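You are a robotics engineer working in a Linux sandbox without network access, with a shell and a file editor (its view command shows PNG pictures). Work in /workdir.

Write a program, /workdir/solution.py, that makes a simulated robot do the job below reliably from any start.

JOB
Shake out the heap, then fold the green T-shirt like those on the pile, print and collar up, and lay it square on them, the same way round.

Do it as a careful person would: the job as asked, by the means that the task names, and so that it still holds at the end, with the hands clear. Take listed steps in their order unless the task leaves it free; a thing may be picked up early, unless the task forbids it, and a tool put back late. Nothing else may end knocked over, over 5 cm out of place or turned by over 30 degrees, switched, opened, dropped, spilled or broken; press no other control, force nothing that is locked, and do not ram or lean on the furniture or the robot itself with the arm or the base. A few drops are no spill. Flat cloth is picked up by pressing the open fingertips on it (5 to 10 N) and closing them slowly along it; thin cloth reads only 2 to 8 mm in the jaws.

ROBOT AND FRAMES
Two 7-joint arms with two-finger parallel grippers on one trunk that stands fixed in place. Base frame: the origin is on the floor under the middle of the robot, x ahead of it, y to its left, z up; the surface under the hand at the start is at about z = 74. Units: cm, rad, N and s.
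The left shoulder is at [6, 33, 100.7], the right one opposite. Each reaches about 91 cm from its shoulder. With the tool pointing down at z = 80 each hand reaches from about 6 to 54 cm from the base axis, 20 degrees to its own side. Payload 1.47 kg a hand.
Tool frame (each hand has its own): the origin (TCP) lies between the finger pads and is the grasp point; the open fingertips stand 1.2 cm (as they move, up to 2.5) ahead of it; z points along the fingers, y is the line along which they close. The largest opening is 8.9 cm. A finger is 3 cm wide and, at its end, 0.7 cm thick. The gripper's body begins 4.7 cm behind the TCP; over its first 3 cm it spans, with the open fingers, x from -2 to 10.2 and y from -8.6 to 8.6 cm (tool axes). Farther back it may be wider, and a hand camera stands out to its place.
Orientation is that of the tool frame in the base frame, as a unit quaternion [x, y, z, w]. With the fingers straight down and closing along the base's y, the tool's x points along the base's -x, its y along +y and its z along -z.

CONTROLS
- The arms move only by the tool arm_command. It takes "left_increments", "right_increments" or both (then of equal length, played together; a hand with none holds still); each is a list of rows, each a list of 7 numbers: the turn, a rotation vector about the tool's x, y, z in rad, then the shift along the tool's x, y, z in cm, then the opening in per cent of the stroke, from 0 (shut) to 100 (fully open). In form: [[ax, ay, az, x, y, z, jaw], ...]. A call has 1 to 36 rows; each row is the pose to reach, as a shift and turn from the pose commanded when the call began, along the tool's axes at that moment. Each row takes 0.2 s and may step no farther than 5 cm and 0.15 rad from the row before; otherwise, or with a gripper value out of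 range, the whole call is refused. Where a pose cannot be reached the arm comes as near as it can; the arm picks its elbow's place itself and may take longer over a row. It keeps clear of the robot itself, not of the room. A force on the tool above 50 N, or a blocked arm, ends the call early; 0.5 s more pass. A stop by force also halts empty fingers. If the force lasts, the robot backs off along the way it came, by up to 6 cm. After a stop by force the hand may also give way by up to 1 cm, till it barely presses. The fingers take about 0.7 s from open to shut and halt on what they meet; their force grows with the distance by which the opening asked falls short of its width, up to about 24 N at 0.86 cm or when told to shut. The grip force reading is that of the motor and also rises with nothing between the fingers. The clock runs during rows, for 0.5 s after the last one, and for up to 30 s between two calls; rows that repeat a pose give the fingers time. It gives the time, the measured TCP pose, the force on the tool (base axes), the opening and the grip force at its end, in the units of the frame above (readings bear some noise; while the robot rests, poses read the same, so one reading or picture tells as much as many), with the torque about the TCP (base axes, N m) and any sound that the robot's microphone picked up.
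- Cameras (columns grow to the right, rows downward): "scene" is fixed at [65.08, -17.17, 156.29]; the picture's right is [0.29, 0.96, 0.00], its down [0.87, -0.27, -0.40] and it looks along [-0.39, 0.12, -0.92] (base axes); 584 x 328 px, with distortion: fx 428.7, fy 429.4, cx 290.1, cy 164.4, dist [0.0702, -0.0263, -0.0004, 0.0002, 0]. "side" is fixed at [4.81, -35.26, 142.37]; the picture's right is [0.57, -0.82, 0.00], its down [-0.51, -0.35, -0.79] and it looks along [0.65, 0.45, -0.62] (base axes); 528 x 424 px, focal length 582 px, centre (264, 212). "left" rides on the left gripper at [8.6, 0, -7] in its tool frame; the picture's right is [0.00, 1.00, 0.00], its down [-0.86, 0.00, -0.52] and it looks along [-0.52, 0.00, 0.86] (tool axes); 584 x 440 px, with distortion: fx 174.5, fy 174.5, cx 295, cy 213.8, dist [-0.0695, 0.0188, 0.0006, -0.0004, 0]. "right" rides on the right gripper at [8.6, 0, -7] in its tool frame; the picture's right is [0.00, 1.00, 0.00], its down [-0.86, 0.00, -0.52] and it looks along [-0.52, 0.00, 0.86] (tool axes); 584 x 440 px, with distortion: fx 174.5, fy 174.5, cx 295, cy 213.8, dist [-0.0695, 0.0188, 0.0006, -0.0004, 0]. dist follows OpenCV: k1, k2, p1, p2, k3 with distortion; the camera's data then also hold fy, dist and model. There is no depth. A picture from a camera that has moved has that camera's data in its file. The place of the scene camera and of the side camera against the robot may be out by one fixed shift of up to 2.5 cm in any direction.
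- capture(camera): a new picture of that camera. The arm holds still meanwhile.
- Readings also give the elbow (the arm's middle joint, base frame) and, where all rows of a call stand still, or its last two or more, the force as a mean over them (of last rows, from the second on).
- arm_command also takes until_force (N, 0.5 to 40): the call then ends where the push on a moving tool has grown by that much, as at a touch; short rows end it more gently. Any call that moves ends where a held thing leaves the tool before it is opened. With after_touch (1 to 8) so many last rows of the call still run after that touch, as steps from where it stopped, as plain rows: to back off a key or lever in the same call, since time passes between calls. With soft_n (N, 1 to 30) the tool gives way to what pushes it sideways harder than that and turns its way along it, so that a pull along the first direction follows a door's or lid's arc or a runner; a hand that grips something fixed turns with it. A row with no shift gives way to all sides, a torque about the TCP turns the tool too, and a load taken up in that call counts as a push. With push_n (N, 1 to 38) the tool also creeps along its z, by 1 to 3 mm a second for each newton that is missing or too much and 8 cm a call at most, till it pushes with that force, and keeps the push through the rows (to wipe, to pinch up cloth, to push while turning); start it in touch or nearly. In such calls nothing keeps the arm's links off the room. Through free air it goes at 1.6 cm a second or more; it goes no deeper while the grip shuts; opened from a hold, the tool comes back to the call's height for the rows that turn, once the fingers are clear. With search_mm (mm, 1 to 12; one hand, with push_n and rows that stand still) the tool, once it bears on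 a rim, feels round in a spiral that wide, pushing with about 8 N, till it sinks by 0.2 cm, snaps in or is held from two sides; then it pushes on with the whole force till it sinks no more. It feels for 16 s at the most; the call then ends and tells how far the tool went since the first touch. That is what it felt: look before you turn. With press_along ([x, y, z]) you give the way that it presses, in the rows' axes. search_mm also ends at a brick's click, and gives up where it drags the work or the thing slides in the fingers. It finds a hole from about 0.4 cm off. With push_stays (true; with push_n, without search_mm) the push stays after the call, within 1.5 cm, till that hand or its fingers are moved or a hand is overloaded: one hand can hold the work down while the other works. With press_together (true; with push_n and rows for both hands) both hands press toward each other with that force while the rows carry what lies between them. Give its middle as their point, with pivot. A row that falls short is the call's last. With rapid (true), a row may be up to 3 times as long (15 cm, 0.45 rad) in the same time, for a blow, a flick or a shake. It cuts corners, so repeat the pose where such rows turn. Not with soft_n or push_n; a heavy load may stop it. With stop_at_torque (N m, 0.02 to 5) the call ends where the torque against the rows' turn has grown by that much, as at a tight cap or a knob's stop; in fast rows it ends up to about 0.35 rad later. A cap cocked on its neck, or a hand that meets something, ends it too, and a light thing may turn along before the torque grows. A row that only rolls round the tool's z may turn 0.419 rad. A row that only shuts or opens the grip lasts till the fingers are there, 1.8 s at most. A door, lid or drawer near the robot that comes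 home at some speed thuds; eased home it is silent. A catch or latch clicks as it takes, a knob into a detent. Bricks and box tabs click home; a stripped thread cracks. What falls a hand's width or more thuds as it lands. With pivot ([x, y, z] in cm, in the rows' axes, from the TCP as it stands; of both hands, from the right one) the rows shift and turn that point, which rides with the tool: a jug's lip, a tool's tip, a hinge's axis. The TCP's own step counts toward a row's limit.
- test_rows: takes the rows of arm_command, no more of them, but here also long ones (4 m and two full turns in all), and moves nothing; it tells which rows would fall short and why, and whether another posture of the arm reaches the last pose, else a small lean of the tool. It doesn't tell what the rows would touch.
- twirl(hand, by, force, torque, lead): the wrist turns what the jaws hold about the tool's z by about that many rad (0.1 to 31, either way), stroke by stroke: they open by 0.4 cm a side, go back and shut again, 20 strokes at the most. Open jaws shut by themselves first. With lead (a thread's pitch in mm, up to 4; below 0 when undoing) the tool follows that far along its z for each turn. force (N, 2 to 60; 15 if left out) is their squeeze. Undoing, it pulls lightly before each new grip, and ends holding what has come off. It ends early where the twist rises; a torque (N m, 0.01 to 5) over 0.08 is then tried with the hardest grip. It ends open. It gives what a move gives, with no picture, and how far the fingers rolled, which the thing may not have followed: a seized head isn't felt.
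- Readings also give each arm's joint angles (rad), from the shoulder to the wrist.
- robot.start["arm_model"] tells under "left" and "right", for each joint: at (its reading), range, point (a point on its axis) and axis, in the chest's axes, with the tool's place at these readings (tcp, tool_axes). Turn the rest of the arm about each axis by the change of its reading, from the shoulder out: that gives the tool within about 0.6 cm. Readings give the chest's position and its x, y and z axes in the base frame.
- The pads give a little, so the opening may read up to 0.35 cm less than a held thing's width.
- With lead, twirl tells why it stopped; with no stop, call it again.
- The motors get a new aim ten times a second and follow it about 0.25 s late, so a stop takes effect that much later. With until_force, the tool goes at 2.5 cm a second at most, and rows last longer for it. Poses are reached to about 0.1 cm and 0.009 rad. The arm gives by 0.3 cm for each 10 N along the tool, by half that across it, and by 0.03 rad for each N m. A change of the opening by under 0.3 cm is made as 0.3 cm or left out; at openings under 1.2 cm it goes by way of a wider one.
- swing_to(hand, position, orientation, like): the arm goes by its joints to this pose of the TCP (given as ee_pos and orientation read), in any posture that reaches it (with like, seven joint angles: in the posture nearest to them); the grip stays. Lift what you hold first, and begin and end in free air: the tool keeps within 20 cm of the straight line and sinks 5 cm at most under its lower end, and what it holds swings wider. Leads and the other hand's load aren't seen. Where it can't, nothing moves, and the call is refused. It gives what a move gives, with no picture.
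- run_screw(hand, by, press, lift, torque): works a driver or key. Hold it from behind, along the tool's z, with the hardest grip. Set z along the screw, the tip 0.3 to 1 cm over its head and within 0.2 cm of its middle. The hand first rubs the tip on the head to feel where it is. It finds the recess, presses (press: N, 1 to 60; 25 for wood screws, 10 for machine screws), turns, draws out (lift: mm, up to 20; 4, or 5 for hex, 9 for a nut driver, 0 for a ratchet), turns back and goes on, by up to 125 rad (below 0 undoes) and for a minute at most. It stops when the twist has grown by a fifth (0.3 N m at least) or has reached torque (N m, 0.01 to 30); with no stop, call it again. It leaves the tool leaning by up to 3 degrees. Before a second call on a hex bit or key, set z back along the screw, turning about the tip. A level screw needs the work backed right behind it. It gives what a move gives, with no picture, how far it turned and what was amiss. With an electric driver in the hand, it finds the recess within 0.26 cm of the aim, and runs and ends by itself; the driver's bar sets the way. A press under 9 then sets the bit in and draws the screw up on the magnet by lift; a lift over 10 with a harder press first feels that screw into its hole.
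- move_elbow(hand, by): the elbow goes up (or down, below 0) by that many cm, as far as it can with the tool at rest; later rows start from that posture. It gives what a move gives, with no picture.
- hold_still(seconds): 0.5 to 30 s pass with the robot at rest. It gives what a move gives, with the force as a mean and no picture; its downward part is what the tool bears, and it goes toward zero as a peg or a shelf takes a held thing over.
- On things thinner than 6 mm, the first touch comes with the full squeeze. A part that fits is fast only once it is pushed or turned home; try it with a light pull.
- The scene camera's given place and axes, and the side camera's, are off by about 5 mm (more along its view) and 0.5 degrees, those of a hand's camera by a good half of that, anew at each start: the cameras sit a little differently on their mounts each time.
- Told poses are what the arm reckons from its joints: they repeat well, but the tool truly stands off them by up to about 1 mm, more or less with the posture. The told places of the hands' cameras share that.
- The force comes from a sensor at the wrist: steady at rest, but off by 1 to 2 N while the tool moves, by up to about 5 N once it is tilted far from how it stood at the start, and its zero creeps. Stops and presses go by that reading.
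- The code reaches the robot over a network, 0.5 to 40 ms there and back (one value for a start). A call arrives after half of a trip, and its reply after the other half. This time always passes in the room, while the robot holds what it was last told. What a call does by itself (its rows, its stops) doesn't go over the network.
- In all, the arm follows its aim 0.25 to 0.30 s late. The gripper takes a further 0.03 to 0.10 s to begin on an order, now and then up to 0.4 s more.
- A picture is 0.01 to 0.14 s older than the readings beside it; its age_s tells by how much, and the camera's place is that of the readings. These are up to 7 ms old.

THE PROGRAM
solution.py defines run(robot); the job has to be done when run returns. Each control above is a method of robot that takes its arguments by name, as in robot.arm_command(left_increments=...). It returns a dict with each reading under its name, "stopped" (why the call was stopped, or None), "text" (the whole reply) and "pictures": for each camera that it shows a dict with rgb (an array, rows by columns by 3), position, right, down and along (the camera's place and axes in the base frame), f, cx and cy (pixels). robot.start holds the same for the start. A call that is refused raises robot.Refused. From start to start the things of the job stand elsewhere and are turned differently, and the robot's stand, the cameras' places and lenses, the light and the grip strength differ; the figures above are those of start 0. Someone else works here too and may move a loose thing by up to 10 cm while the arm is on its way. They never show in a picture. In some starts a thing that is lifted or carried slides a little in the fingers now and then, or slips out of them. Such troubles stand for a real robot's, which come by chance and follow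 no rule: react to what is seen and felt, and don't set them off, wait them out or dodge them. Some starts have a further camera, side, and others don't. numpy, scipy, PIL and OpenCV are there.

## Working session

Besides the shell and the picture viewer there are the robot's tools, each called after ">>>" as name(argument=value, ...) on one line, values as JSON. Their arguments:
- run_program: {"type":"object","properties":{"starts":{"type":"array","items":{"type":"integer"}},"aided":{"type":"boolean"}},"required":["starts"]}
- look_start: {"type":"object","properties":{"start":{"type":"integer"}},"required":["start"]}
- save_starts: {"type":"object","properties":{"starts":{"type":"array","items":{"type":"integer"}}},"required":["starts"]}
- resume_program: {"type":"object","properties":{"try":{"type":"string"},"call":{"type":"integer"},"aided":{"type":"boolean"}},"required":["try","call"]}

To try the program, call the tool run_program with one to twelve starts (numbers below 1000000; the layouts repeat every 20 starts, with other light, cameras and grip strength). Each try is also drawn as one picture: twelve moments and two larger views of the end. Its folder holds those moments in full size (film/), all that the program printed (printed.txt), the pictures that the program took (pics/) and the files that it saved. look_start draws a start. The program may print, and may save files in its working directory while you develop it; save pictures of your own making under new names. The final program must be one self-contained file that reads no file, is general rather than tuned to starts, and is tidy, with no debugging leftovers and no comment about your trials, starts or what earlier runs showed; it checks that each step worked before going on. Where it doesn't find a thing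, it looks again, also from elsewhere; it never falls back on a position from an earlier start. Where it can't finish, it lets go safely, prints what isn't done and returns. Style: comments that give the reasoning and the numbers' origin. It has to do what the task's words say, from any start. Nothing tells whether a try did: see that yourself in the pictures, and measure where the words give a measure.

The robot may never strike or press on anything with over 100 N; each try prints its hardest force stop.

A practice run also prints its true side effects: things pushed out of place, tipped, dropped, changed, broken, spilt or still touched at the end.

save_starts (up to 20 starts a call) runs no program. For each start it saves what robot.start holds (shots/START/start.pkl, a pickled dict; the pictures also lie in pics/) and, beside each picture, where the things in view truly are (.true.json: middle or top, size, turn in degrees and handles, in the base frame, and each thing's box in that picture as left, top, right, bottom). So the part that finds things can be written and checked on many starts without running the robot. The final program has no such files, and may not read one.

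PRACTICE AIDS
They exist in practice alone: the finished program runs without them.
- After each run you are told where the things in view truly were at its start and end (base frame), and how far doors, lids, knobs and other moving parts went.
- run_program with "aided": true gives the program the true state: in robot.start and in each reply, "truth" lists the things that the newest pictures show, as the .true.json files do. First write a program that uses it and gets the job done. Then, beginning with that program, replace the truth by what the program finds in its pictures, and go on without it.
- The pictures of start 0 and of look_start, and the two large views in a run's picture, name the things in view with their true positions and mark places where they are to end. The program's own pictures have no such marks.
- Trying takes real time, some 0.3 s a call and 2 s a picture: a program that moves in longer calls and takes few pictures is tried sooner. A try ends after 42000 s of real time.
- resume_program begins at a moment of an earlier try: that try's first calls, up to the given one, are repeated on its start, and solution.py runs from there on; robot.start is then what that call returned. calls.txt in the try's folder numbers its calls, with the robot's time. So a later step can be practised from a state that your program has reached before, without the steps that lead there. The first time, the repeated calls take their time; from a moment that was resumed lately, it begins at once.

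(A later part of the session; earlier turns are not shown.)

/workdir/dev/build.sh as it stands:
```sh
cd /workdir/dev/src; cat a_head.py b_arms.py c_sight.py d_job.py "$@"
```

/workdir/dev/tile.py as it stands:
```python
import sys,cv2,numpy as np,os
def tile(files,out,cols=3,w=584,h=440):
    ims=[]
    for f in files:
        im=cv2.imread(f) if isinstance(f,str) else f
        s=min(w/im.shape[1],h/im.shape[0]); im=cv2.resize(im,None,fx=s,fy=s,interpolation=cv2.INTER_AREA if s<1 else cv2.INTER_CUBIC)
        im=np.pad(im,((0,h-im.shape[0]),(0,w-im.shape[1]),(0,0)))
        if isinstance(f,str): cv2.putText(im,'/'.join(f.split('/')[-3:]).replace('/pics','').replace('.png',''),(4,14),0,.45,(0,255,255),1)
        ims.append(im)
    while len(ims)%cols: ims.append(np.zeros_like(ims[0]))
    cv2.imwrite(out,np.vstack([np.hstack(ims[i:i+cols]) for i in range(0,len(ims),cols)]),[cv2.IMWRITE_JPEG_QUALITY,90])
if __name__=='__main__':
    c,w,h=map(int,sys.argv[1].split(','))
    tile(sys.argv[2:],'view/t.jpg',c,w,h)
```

>>> run_program(starts=[132,133,134,135,136,137,138,139,140,141,142,143], aided=false)

```text
start 132: the program ran to its end; ended at 141 s after 95 calls; force stops 0; side effects: none; picture: runs/020_start132/film.png
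truly, at the start (base frame, cm): green t-shirt middle [54.6, -7.7, 78.4], its own corners (two of the hem, then the upper outer ends) [[64.0, -6.9, 74.4], [53.6, -9.6, 74.2], [62.7, 4.8, 75.2], [61.5, -13.7, 74.1]], the middle of its top edge [43.7, -4.6, 74.5], 12% lying open; folded green t-shirt middle [49.5, 25.5, 76.9], turned -90.0 degrees; folded green t-shirt middle [51.2, 25.8, 74.9], turned -93.0 degrees
truly, at the end (base frame, cm): green t-shirt middle [47.7, 26.0, 78.9], its own corners (two of the hem, then the upper outer ends) [[59.9, 28.2, 78.1], [61.9, 20.9, 79.0], [54.6, 32.1, 78.9], [52.6, 21.2, 78.0]], the middle of its top edge [66.6, 25.5, 78.1], 30% lying open; folded green t-shirt middle [49.5, 25.5, 76.9], turned -90.0 degrees; folded green t-shirt middle [51.2, 25.8, 74.9], turned -93.0 degrees; green capped bottle middle [32.0, -56.6, 82.8], turned -90.0 degrees
The shirt is folded and lies on the pile.

start 133: the program ran to its end; ended at 140 s after 94 calls; force stops 0; side effects: none; picture: runs/020_start133/film.png
truly, at the start (base frame, cm): green t-shirt middle [54.6, -7.7, 78.4], its own corners (two of the hem, then the upper outer ends) [[64.0, -6.9, 74.4], [53.6, -9.6, 74.2], [62.7, 4.8, 75.2], [61.5, -13.7, 74.1]], the middle of its top edge [43.7, -4.6, 74.5], 12% lying open; folded green t-shirt middle [52.5, 24.3, 76.9], turned -95.0 degrees; folded green t-shirt middle [54.2, 24.0, 74.9], turned -97.0 degrees; green capped bottle middle [32.0, -56.6, 82.8], turned -90.0 degrees
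truly, at the end (base frame, cm): green t-shirt middle [51.0, 24.5, 79.0], its own corners (two of the hem, then the upper outer ends) [[64.1, 25.9, 78.1], [61.3, 18.1, 78.9], [58.1, 28.5, 78.9], [54.7, 19.7, 78.7]], the middle of its top edge [69.8, 23.3, 78.1], 30% lying open; folded green t-shirt middle [52.5, 24.3, 76.9], turned -95.0 degrees; folded green t-shirt middle [54.2, 24.0, 74.9], turned -97.0 degrees; green capped bottle middle [32.0, -56.6, 82.8], turned -90.0 degrees
The shirt is folded and lies on the pile.

start 134: the program ran to its end; ended at 145 s after 94 calls; force stops 0; side effects: none; picture: runs/020_start134/film.png
truly, at the start (base frame, cm): green t-shirt middle [54.6, -7.7, 78.4], its own corners (two of the hem, then the upper outer ends) [[64.0, -6.9, 74.4], [53.6, -9.6, 74.2], [62.7, 4.8, 75.2], [61.5, -13.7, 74.1]], the middle of its top edge [43.7, -4.6, 74.5], 12% lying open; folded green t-shirt middle [52.4, 26.1, 76.9], turned -90.0 degrees; folded green t-shirt middle [54.1, 26.4, 74.9], turned -92.0 degrees; tasting glass middle [42.5, -56.6, 78.3], turned -90.0 degrees; green capped bottle middle [32.0, -56.6, 82.8], turned -90.0 degrees; tasting glass middle [42.5, -65.0, 78.3], turned -90.0 degrees; yellow capped bottle middle [32.0, -65.0, 82.8], turned -90.0 degrees; tasting tray middle [44.5, -65.0, 75.1], turned -90.0 degrees
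truly, at the end (base frame, cm): green t-shirt middle [51.3, 25.9, 79.0], its own corners (two of the hem, then the upper outer ends) [[64.7, 29.1, 78.1], [62.7, 21.3, 78.3], [57.8, 31.3, 79.3], [56.4, 21.0, 78.1]], the middle of its top edge [70.1, 25.4, 78.1], 30% lying open; folded green t-shirt middle [52.4, 26.1, 76.9], turned -90.0 degrees; folded green t-shirt middle [54.1, 26.4, 74.9], turned -92.0 degrees; green capped bottle middle [32.0, -56.6, 82.8], turned -90.0 degrees
The shirt is folded and lies on the pile.

start 135: the program ran to its end; ended at 146 s after 94 calls; force stops 0; side effects: none; picture: runs/020_start135/film.png
truly, at the start (base frame, cm): green t-shirt middle [54.6, -7.7, 78.4], its own corners (two of the hem, then the upper outer ends) [[64.0, -6.9, 74.4], [53.6, -9.6, 74.2], [62.7, 4.8, 75.2], [61.5, -13.7, 74.1]], the middle of its top edge [43.7, -4.6, 74.5], 12% lying open; folded green t-shirt middle [47.2, 28.3, 76.9], turned -89.0 degrees; green capped bottle middle [32.0, -56.6, 82.8], turned -90.0 degrees; folded green t-shirt middle [48.9, 28.8, 74.9], turned -92.0 degrees; tasting glass middle [42.5, -56.6, 78.3], turned -90.0 degrees
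truly, at the end (base frame, cm): green t-shirt middle [45.6, 28.5, 78.9], its own corners (two of the hem, then the upper outer ends) [[58.9, 30.9, 78.1], [57.7, 23.8, 79.3], [53.2, 33.8, 78.9], [50.5, 23.0, 78.0]], the middle of its top edge [64.4, 28.4, 78.1], 30% lying open; folded green t-shirt middle [47.2, 28.3, 76.9], turned -89.0 degrees; folded green t-shirt middle [48.9, 28.8, 74.9], turned -92.0 degrees; green capped bottle middle [32.0, -56.6, 82.8], turned -90.0 degrees
The shirt is folded and lies on the pile.

start 136: the program ran to its end; ended at 145 s after 102 calls; force stops 0; side effects: none; picture: runs/020_start136/film.png
truly, at the start (base frame, cm): green t-shirt middle [54.6, -7.7, 78.4], its own corners (two of the hem, then the upper outer ends) [[64.0, -6.9, 74.4], [53.6, -9.6, 74.2], [62.7, 4.8, 75.2], [61.5, -13.7, 74.1]], the middle of its top edge [43.7, -4.6, 74.5], 12% lying open; folded green t-shirt middle [55.5, 24.7, 76.9], turned -78.0 degrees; folded green t-shirt middle [56.8, 26.1, 74.9], turned -81.0 degrees
truly, at the end (base frame, cm): green t-shirt middle [53.6, 25.4, 79.0], its own corners (two of the hem, then the upper outer ends) [[65.9, 30.2, 78.3], [67.5, 23.0, 78.4], [58.9, 31.9, 78.9], [59.0, 21.9, 78.0]], the middle of its top edge [72.0, 29.0, 78.1], 30% lying open; folded green t-shirt middle [55.5, 24.7, 76.9], turned -78.0 degrees; folded green t-shirt middle [56.8, 26.1, 74.9], turned -81.0 degrees; green capped bottle middle [32.0, -56.6, 82.8], turned -90.0 degrees
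The shirt is folded and lies on the pile.

start 137: the program ran to its end; ended at 147 s after 93 calls; force stops 0; side effects: none; picture: runs/020_start137/film.png
truly, at the start (base frame, cm): green t-shirt middle [53.0, -3.2, 78.4], its own corners (two of the hem, then the upper outer ends) [[43.6, -4.0, 74.4], [54.0, -1.4, 74.2], [45.0, -15.8, 75.2], [46.1, 2.7, 74.1]], the middle of its top edge [63.9, -6.4, 74.5], 12% lying open; folded green t-shirt middle [46.6, 29.1, 76.9], turned -85.0 degrees; folded green t-shirt middle [48.1, 30.0, 74.9], turned -88.0 degrees
truly, at the end (base frame, cm): green t-shirt middle [45.9, 28.7, 79.0], its own corners (two of the hem, then the upper outer ends) [[60.7, 32.1, 78.1], [59.3, 24.1, 79.2], [51.3, 34.1, 79.0], [51.1, 24.4, 78.2]], the middle of its top edge [64.1, 29.8, 78.1], 30% lying open; folded green t-shirt middle [46.6, 29.1, 76.9], turned -85.0 degrees; folded green t-shirt middle [48.1, 30.0, 74.9], turned -88.0 degrees; green capped bottle middle [32.0, -56.6, 82.8], turned -90.0 degrees
The shirt is folded and lies on the pile.

start 138: the program ran to its end; ended at 143 s after 93 calls; force stops 0; side effects: none; picture: runs/020_start138/film.png
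truly, at the start (base frame, cm): green t-shirt middle [54.6, -7.7, 78.4], its own corners (two of the hem, then the upper outer ends) [[64.0, -6.9, 74.4], [53.6, -9.6, 74.2], [62.7, 4.8, 75.2], [61.5, -13.7, 74.1]], the middle of its top edge [43.7, -4.6, 74.5], 12% lying open; folded green t-shirt middle [50.6, 28.1, 76.9], turned -93.0 degrees; folded green t-shirt middle [52.3, 28.0, 74.9], turned -96.0 degrees; tasting glass middle [42.5, -56.6, 78.3], turned -90.0 degrees; green capped bottle middle [32.0, -56.6, 82.8], turned -90.0 degrees; tasting glass middle [42.5, -65.0, 78.3], turned -90.0 degrees; yellow capped bottle middle [32.0, -65.0, 82.8], turned -90.0 degrees
truly, at the end (base frame, cm): green t-shirt middle [49.3, 29.0, 79.1], its own corners (two of the hem, then the upper outer ends) [[61.3, 28.2, 78.1], [62.6, 22.0, 78.9], [56.5, 33.6, 79.5], [52.8, 24.7, 78.6]], the middle of its top edge [68.1, 28.2, 78.1], 29% lying open; folded green t-shirt middle [50.6, 28.1, 76.9], turned -93.0 degrees; folded green t-shirt middle [52.3, 28.0, 74.9], turned -96.0 degrees; green capped bottle middle [32.0, -56.6, 82.8], turned -90.0 degrees
The shirt is folded and lies on the pile.

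start 139: the program ran to its end; ended at 137 s after 93 calls; force stops 0; side effects: none; picture: runs/020_start139/film.png
truly, at the start (base frame, cm): green t-shirt middle [53.0, -3.2, 78.4], its own corners (two of the hem, then the upper outer ends) [[43.6, -4.0, 74.4], [54.0, -1.4, 74.2], [45.0, -15.8, 75.2], [46.1, 2.7, 74.1]], the middle of its top edge [63.9, -6.4, 74.5], 12% lying open; folded green t-shirt middle [52.9, 27.7, 76.9], turned -102.0 degrees; folded green t-shirt middle [54.5, 28.1, 74.9], turned -105.0 degrees
truly, at the end (base frame, cm): green t-shirt middle [52.0, 27.0, 79.0], its own corners (two of the hem, then the upper outer ends) [[67.2, 26.5, 78.1], [61.0, 20.8, 78.3], [58.7, 29.4, 78.9], [55.3, 20.6, 78.0]], the middle of its top edge [70.0, 24.0, 78.1], 29% lying open; folded green t-shirt middle [52.9, 27.7, 76.9], turned -102.0 degrees; folded green t-shirt middle [54.5, 28.1, 74.9], turned -105.0 degrees; green capped bottle middle [32.0, -56.6, 82.8], turned -90.0 degrees
The shirt is folded and lies on the pile.

start 140: the program ran to its end; ended at 140 s after 93 calls; force stops 0; side effects: none; picture: runs/020_start140/film.png
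truly, at the start (base frame, cm): green t-shirt middle [54.6, -7.7, 78.4], its own corners (two of the hem, then the upper outer ends) [[64.0, -6.9, 74.4], [53.6, -9.6, 74.2], [62.7, 4.8, 75.2], [61.5, -13.7, 74.1]], the middle of its top edge [43.7, -4.6, 74.5], 12% lying open; tasting glass middle [42.5, -56.6, 78.3], turned -90.0 degrees; green capped bottle middle [32.0, -56.6, 82.8], turned -90.0 degrees; folded green t-shirt middle [51.6, 26.1, 76.9], turned -82.0 degrees; folded green t-shirt middle [53.0, 27.5, 74.9], turned -84.0 degrees; tasting glass middle [42.5, -65.0, 78.3], turned -90.0 degrees; yellow capped bottle middle [32.0, -65.0, 82.8], turned -90.0 degrees; tasting tray middle [44.5, -65.0, 75.1], turned -90.0 degrees
truly, at the end (base frame, cm): green t-shirt middle [50.1, 26.1, 79.0], its own corners (two of the hem, then the upper outer ends) [[61.5, 29.5, 78.1], [60.9, 23.4, 78.6], [56.0, 32.5, 79.7], [55.5, 21.9, 78.0]], the middle of its top edge [68.8, 28.3, 78.1], 30% lying open; folded green t-shirt middle [51.6, 26.1, 76.9], turned -82.0 degrees; folded green t-shirt middle [53.0, 27.5, 74.9], turned -84.0 degrees; green capped bottle middle [32.0, -56.6, 82.8], turned -90.0 degrees
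The shirt is folded and lies on the pile.

start 141: the program ran to its end; ended at 157 s after 94 calls; force stops 0; side effects: none; picture: runs/020_start141/film.png
truly, at the start (base frame, cm): green t-shirt middle [54.6, -7.7, 78.4], its own corners (two of the hem, then the upper outer ends) [[64.0, -6.9, 74.4], [53.6, -9.6, 74.2], [62.7, 4.8, 75.2], [61.5, -13.7, 74.1]], the middle of its top edge [43.7, -4.6, 74.5], 12% lying open; folded green t-shirt middle [44.9, 28.5, 76.9], turned -82.0 degrees; folded green t-shirt middle [46.3, 29.9, 74.9], turned -85.0 degrees; green capped bottle middle [32.0, -56.6, 82.8], turned -90.0 degrees; tasting glass middle [42.5, -56.6, 78.3], turned -90.0 degrees
truly, at the end (base frame, cm): green t-shirt middle [43.2, 28.7, 79.0], its own corners (two of the hem, then the upper outer ends) [[54.8, 31.6, 78.1], [54.7, 23.4, 79.4], [49.1, 34.9, 78.9], [47.8, 24.4, 78.3]], the middle of its top edge [62.1, 31.3, 78.1], 30% lying open; folded green t-shirt middle [44.9, 28.5, 76.9], turned -82.0 degrees; folded green t-shirt middle [46.3, 29.9, 74.9], turned -85.0 degrees; green capped bottle middle [32.0, -56.6, 82.8], turned -90.0 degrees
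The shirt is folded and lies on the pile.

start 142: the program ran to its end; ended at 140 s after 93 calls; force stops 0; side effects: none; picture: runs/020_start142/film.png
truly, at the start (base frame, cm): green t-shirt middle [53.0, -3.2, 78.4], its own corners (two of the hem, then the upper outer ends) [[43.6, -4.1, 74.4], [54.0, -1.4, 74.2], [44.9, -15.8, 75.2], [46.1, 2.7, 74.1]], the middle of its top edge [63.9, -6.4, 74.5], 12% lying open; folded green t-shirt middle [51.8, 29.1, 76.9], turned -97.0 degrees; folded green t-shirt middle [53.4, 28.9, 74.9], turned -99.0 degrees
truly, at the end (base frame, cm): green t-shirt middle [50.4, 28.5, 78.9], its own corners (two of the hem, then the upper outer ends) [[63.5, 29.4, 78.1], [60.0, 19.1, 79.3], [58.0, 32.5, 79.2], [54.6, 23.3, 78.2]], the middle of its top edge [68.9, 26.0, 78.1], 30% lying open; folded green t-shirt middle [51.8, 29.1, 76.9], turned -97.0 degrees; folded green t-shirt middle [53.4, 28.9, 74.9], turned -99.0 degrees; green capped bottle middle [32.0, -56.6, 82.8], turned -90.0 degrees
The shirt is folded and lies on the pile.

start 143: the program ran to its end; ended at 140 s after 93 calls; force stops 0; side effects: none; picture: runs/020_start143/film.png
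truly, at the start (base frame, cm): green t-shirt middle [53.0, -3.2, 78.4], its own corners (two of the hem, then the upper outer ends) [[43.6, -4.0, 74.4], [54.0, -1.4, 74.2], [45.0, -15.8, 75.2], [46.1, 2.7, 74.1]], the middle of its top edge [63.9, -6.4, 74.5], 12% lying open; tasting glass middle [42.5, -56.6, 78.3], turned -90.0 degrees; folded green t-shirt middle [53.6, 26.8, 76.9], turned -101.0 degrees; green capped bottle middle [32.0, -56.6, 82.8], turned -90.0 degrees; folded green t-shirt middle [55.1, 27.0, 74.9], turned -103.0 degrees; tasting glass middle [42.5, -65.0, 78.3], turned -90.0 degrees
truly, at the end (base frame, cm): green t-shirt middle [52.7, 27.3, 79.0], its own corners (two of the hem, then the upper outer ends) [[66.3, 27.9, 78.1], [64.1, 17.9, 79.1], [59.2, 30.3, 79.0], [57.6, 22.6, 78.0]], the middle of its top edge [71.0, 23.2, 78.1], 30% lying open; folded green t-shirt middle [53.6, 26.8, 76.9], turned -101.0 degrees; folded green t-shirt middle [55.1, 27.0, 74.9], turned -103.0 degrees; green capped bottle middle [32.0, -56.6, 82.8], turned -90.0 degrees
The shirt is folded and lies on the pile.
```

```bash
cd /workdir; cmp solution.py dev/old/final_020.py && echo same; python3 dev/last.py 020_start{132..143}; grep -liE "thud|slip|left the tool" runs/020_*/calls.txt runs/020_*/printed.txt; cat runs/020_*/printed.txt | sort | uniq -c; diff <(awk '{print $1,$2,$3,$4,$5,$6}' runs/020_start136/calls.txt | head -3) /dev/null
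```

```text
same
020_start132 print down-2.1 left-0.7 turn+1.1 top -1.6 | fold -1.1 -1.1 -0.4 max+0.1 | L +0.1 +0.4 +0.4 max+0.6 | R +0.1 +0.1 +0.3 max+0.4
020_start133 print down-1.3 left-0.5 turn+1.4 top -0.9 | fold -0.3 -0.5 -0.3 max-0.2 | L +0.4 +0.4 +0.4 max+0.5 | R +0.1 +0.3 +0.5 max+0.5
020_start134 print down-2.1 left-1.3 turn-0.3 top -1.7 | fold -0.7 -0.9 -0.6 max-0.6 | L -0.4 -0.5 -0.5 max-0.3 | R +1.2 +1.0 +1.0 max+1.4
020_start135 print down-1.9 left-0.5 turn+0.3 top -1.3 | fold -0.8 -0.8 -0.5 max-0.5 | L -0.4 -0.1 -0.1 max+0.0 | R +0.2 +0.1 +0.0 max+0.3
020_start136 print down-2.3 left+0.6 turn+1.1 top -1.7 | fold -1.1 -1.1 -0.6 max-0.6 | L +1.3 +1.3 +1.3 max+1.8 | R -0.7 -0.7 -0.5 max-0.4
020_start137 print down-1.7 left-0.9 turn-0.2 top -1.4 | fold -0.6 -1.2 -1.4 max-0.4 | L -0.5 -0.5 -0.4 max-0.1 | R +1.3 +1.2 +1.1 max+1.4
020_start138 print down-2.4 left-0.2 turn+0.6 top -2.0 | fold -1.4 -1.2 -0.5 max-0.5 | L +0.2 +0.3 +0.3 max+0.5 | R +0.2 +0.2 +0.2 max+0.4
020_start139 print down-1.6 left-0.6 turn+0.4 top -0.9 | fold -0.8 -1.0 -0.7 max-0.5 | L -1.4 -1.4 -1.7 max-1.0 | R +1.4 +1.4 +1.4 max+1.6
020_start140 print down-2.1 left-0.7 turn+1.4 top -1.6 | fold -0.9 -0.9 -0.1 max-0.1 | L +0.0 +0.1 +0.0 max+0.4 | R +0.4 +0.3 +0.4 max+0.5
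020_start141 print down-2.1 left+0.0 turn+0.3 top -1.9 | fold -0.9 -0.7 -0.5 max-0.5 | L +0.5 +0.5 +0.5 max+0.8 | R -0.1 -0.2 -0.1 max-0.1
020_start142 print down-1.7 left-1.1 turn-0.3 top -1.2 | fold -0.3 -0.5 -0.1 max+0.0 | L -0.9 -0.7 -0.7 max-0.6 | R +1.4 +1.0 +0.9 max+1.6
020_start143 print down-2.2 left-0.4 turn+1.0 top -1.4 | fold -1.3 -1.3 -0.7 max-0.6 | L +0.7 +0.8 +0.6 max+1.0 | R +0.3 +0.1 +0.2 max+0.3
     12 The shirt is folded and lies on the pile.
1,3d0
< 1 1.0 s arm_command  
< 2 1.0 s capture  
< 3 1.1 s capture  
```

View /workdir/view/t.jpg

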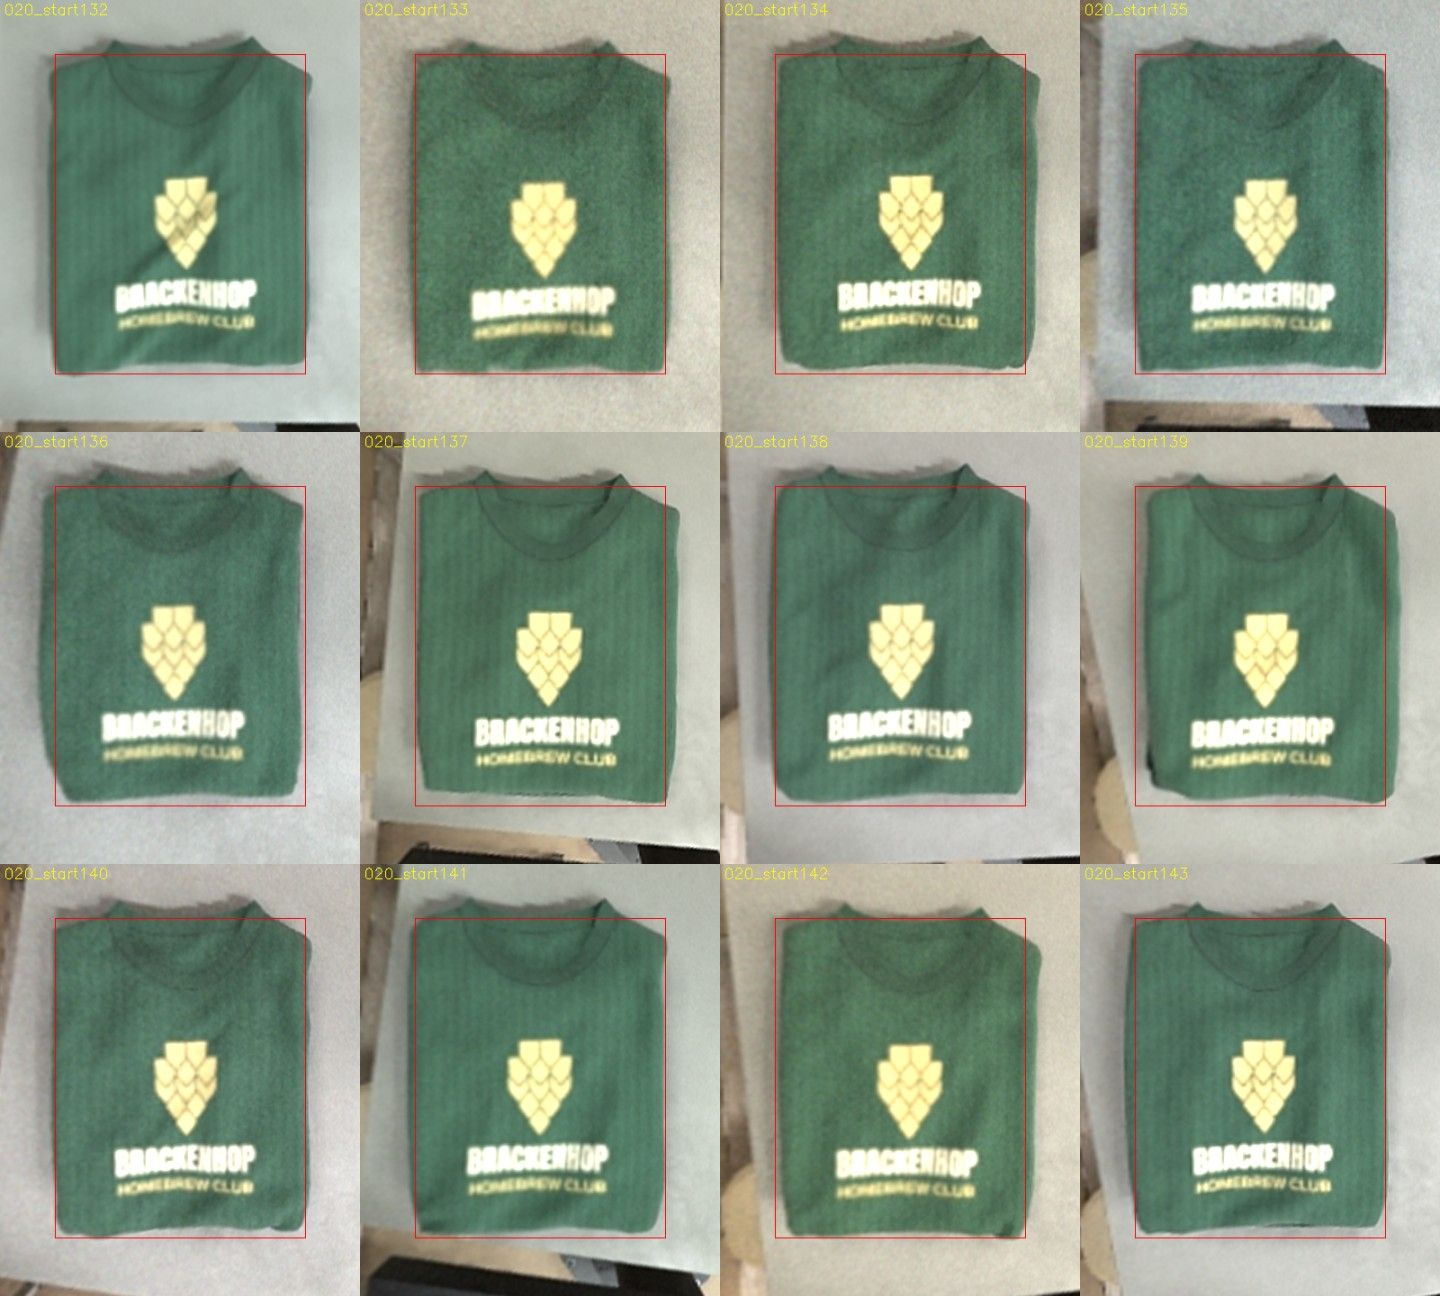

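View /workdir/runs/020_start136/film.png

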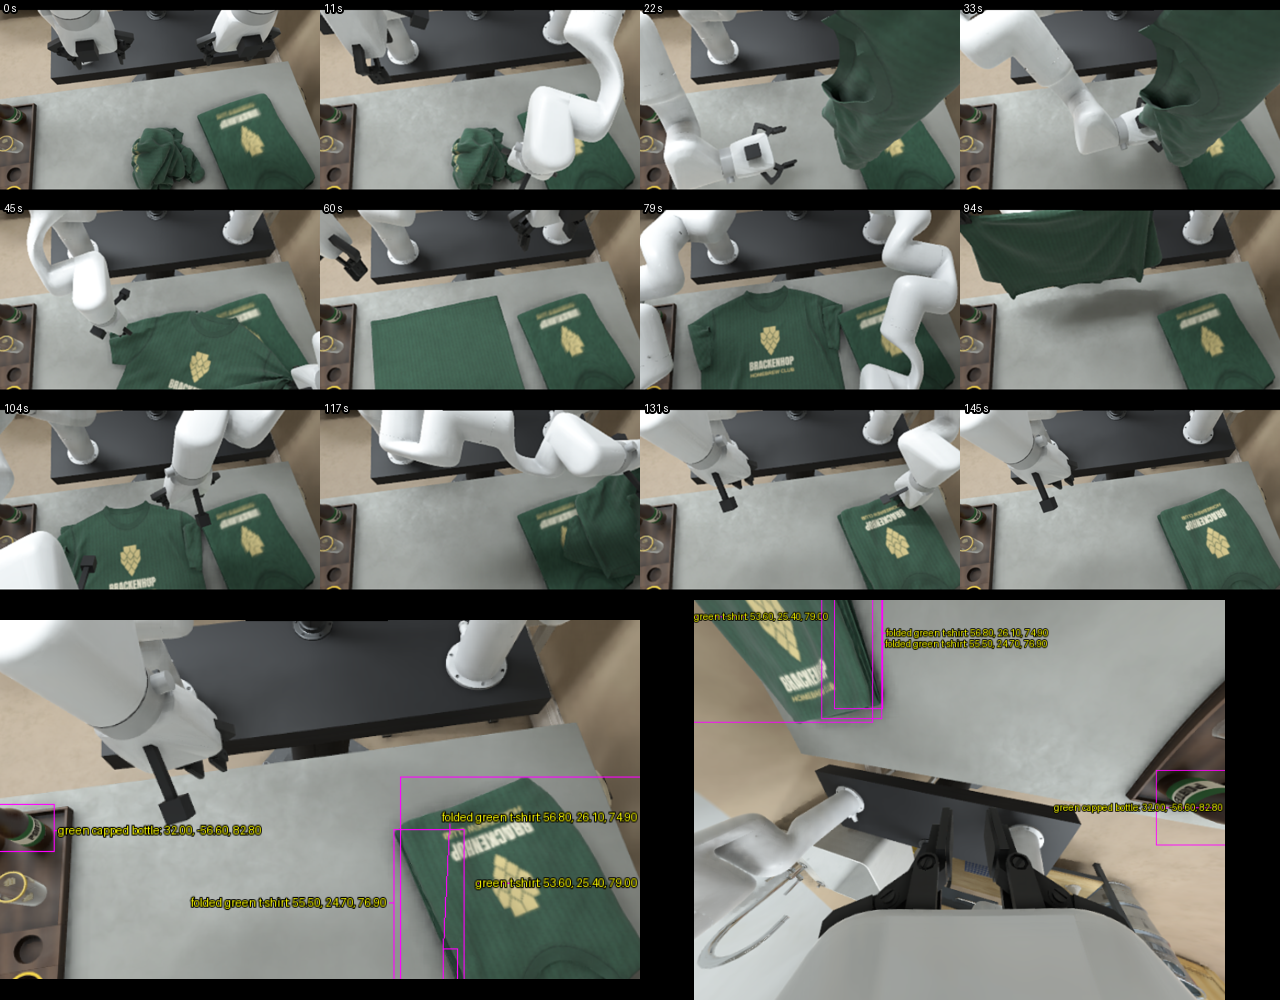

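```bash
cd /workdir; paste <(sed -n 12,40p runs/020_start136/calls.txt | cut -c1-44) <(sed -n 12,40p runs/020_start138/calls.txt | cut -c1-44) | column -t; for s in {132..143}; do echo -n "$s: "; awk '{print substr($4,1,1)}' runs/020_start$s/calls.txt | head -48 | tr -d '\n'; echo; done; cmp solution.py runs/020_start136/solution.py && echo "final file is the one that ran"
```

```text
132: accaccasccasacaaaacacacaaaaaacacaaaaaaccaccaaaaa
133: accaccasccasacaaaacacacaaaaaacacaaaaaaccaccaaaaa
134: accaccasccasacaaaacacacaaaaaacacaaaaaaccaccaaaaa
135: accaccasccasacaaaacacacaaaaaacacaaaaaaccaccaaaaa
136: accaccasccasacaaaacacacaaacacacaaaaaacacaaaaaacc
137: accaccasccaacaaaacacacaaaaaacacaaaaaaccaccaaaaaa
138: accaccasccaacaaaacacacaaaaaacacaaaaaaccaccaaaaaa
139: accaccasccaacaaaacacacaaaaaacacaaaaaaccaccaaaaaa
140: accaccasccaacaaaacacacaaaaaacacaaaaaaccaccaaaaaa
141: accaccasccasacaaaacacacaaaaaacacaaaaaaccaccaaaaa
142: accaccasccaacaaaacacacaaaaaacacaaaaaaccaccaaaaaa
143: accaccasccaacaaaacacacaaaaaacacaaaaaaccaccaaaaaa
final file is the one that ranbash: column: command not found
```

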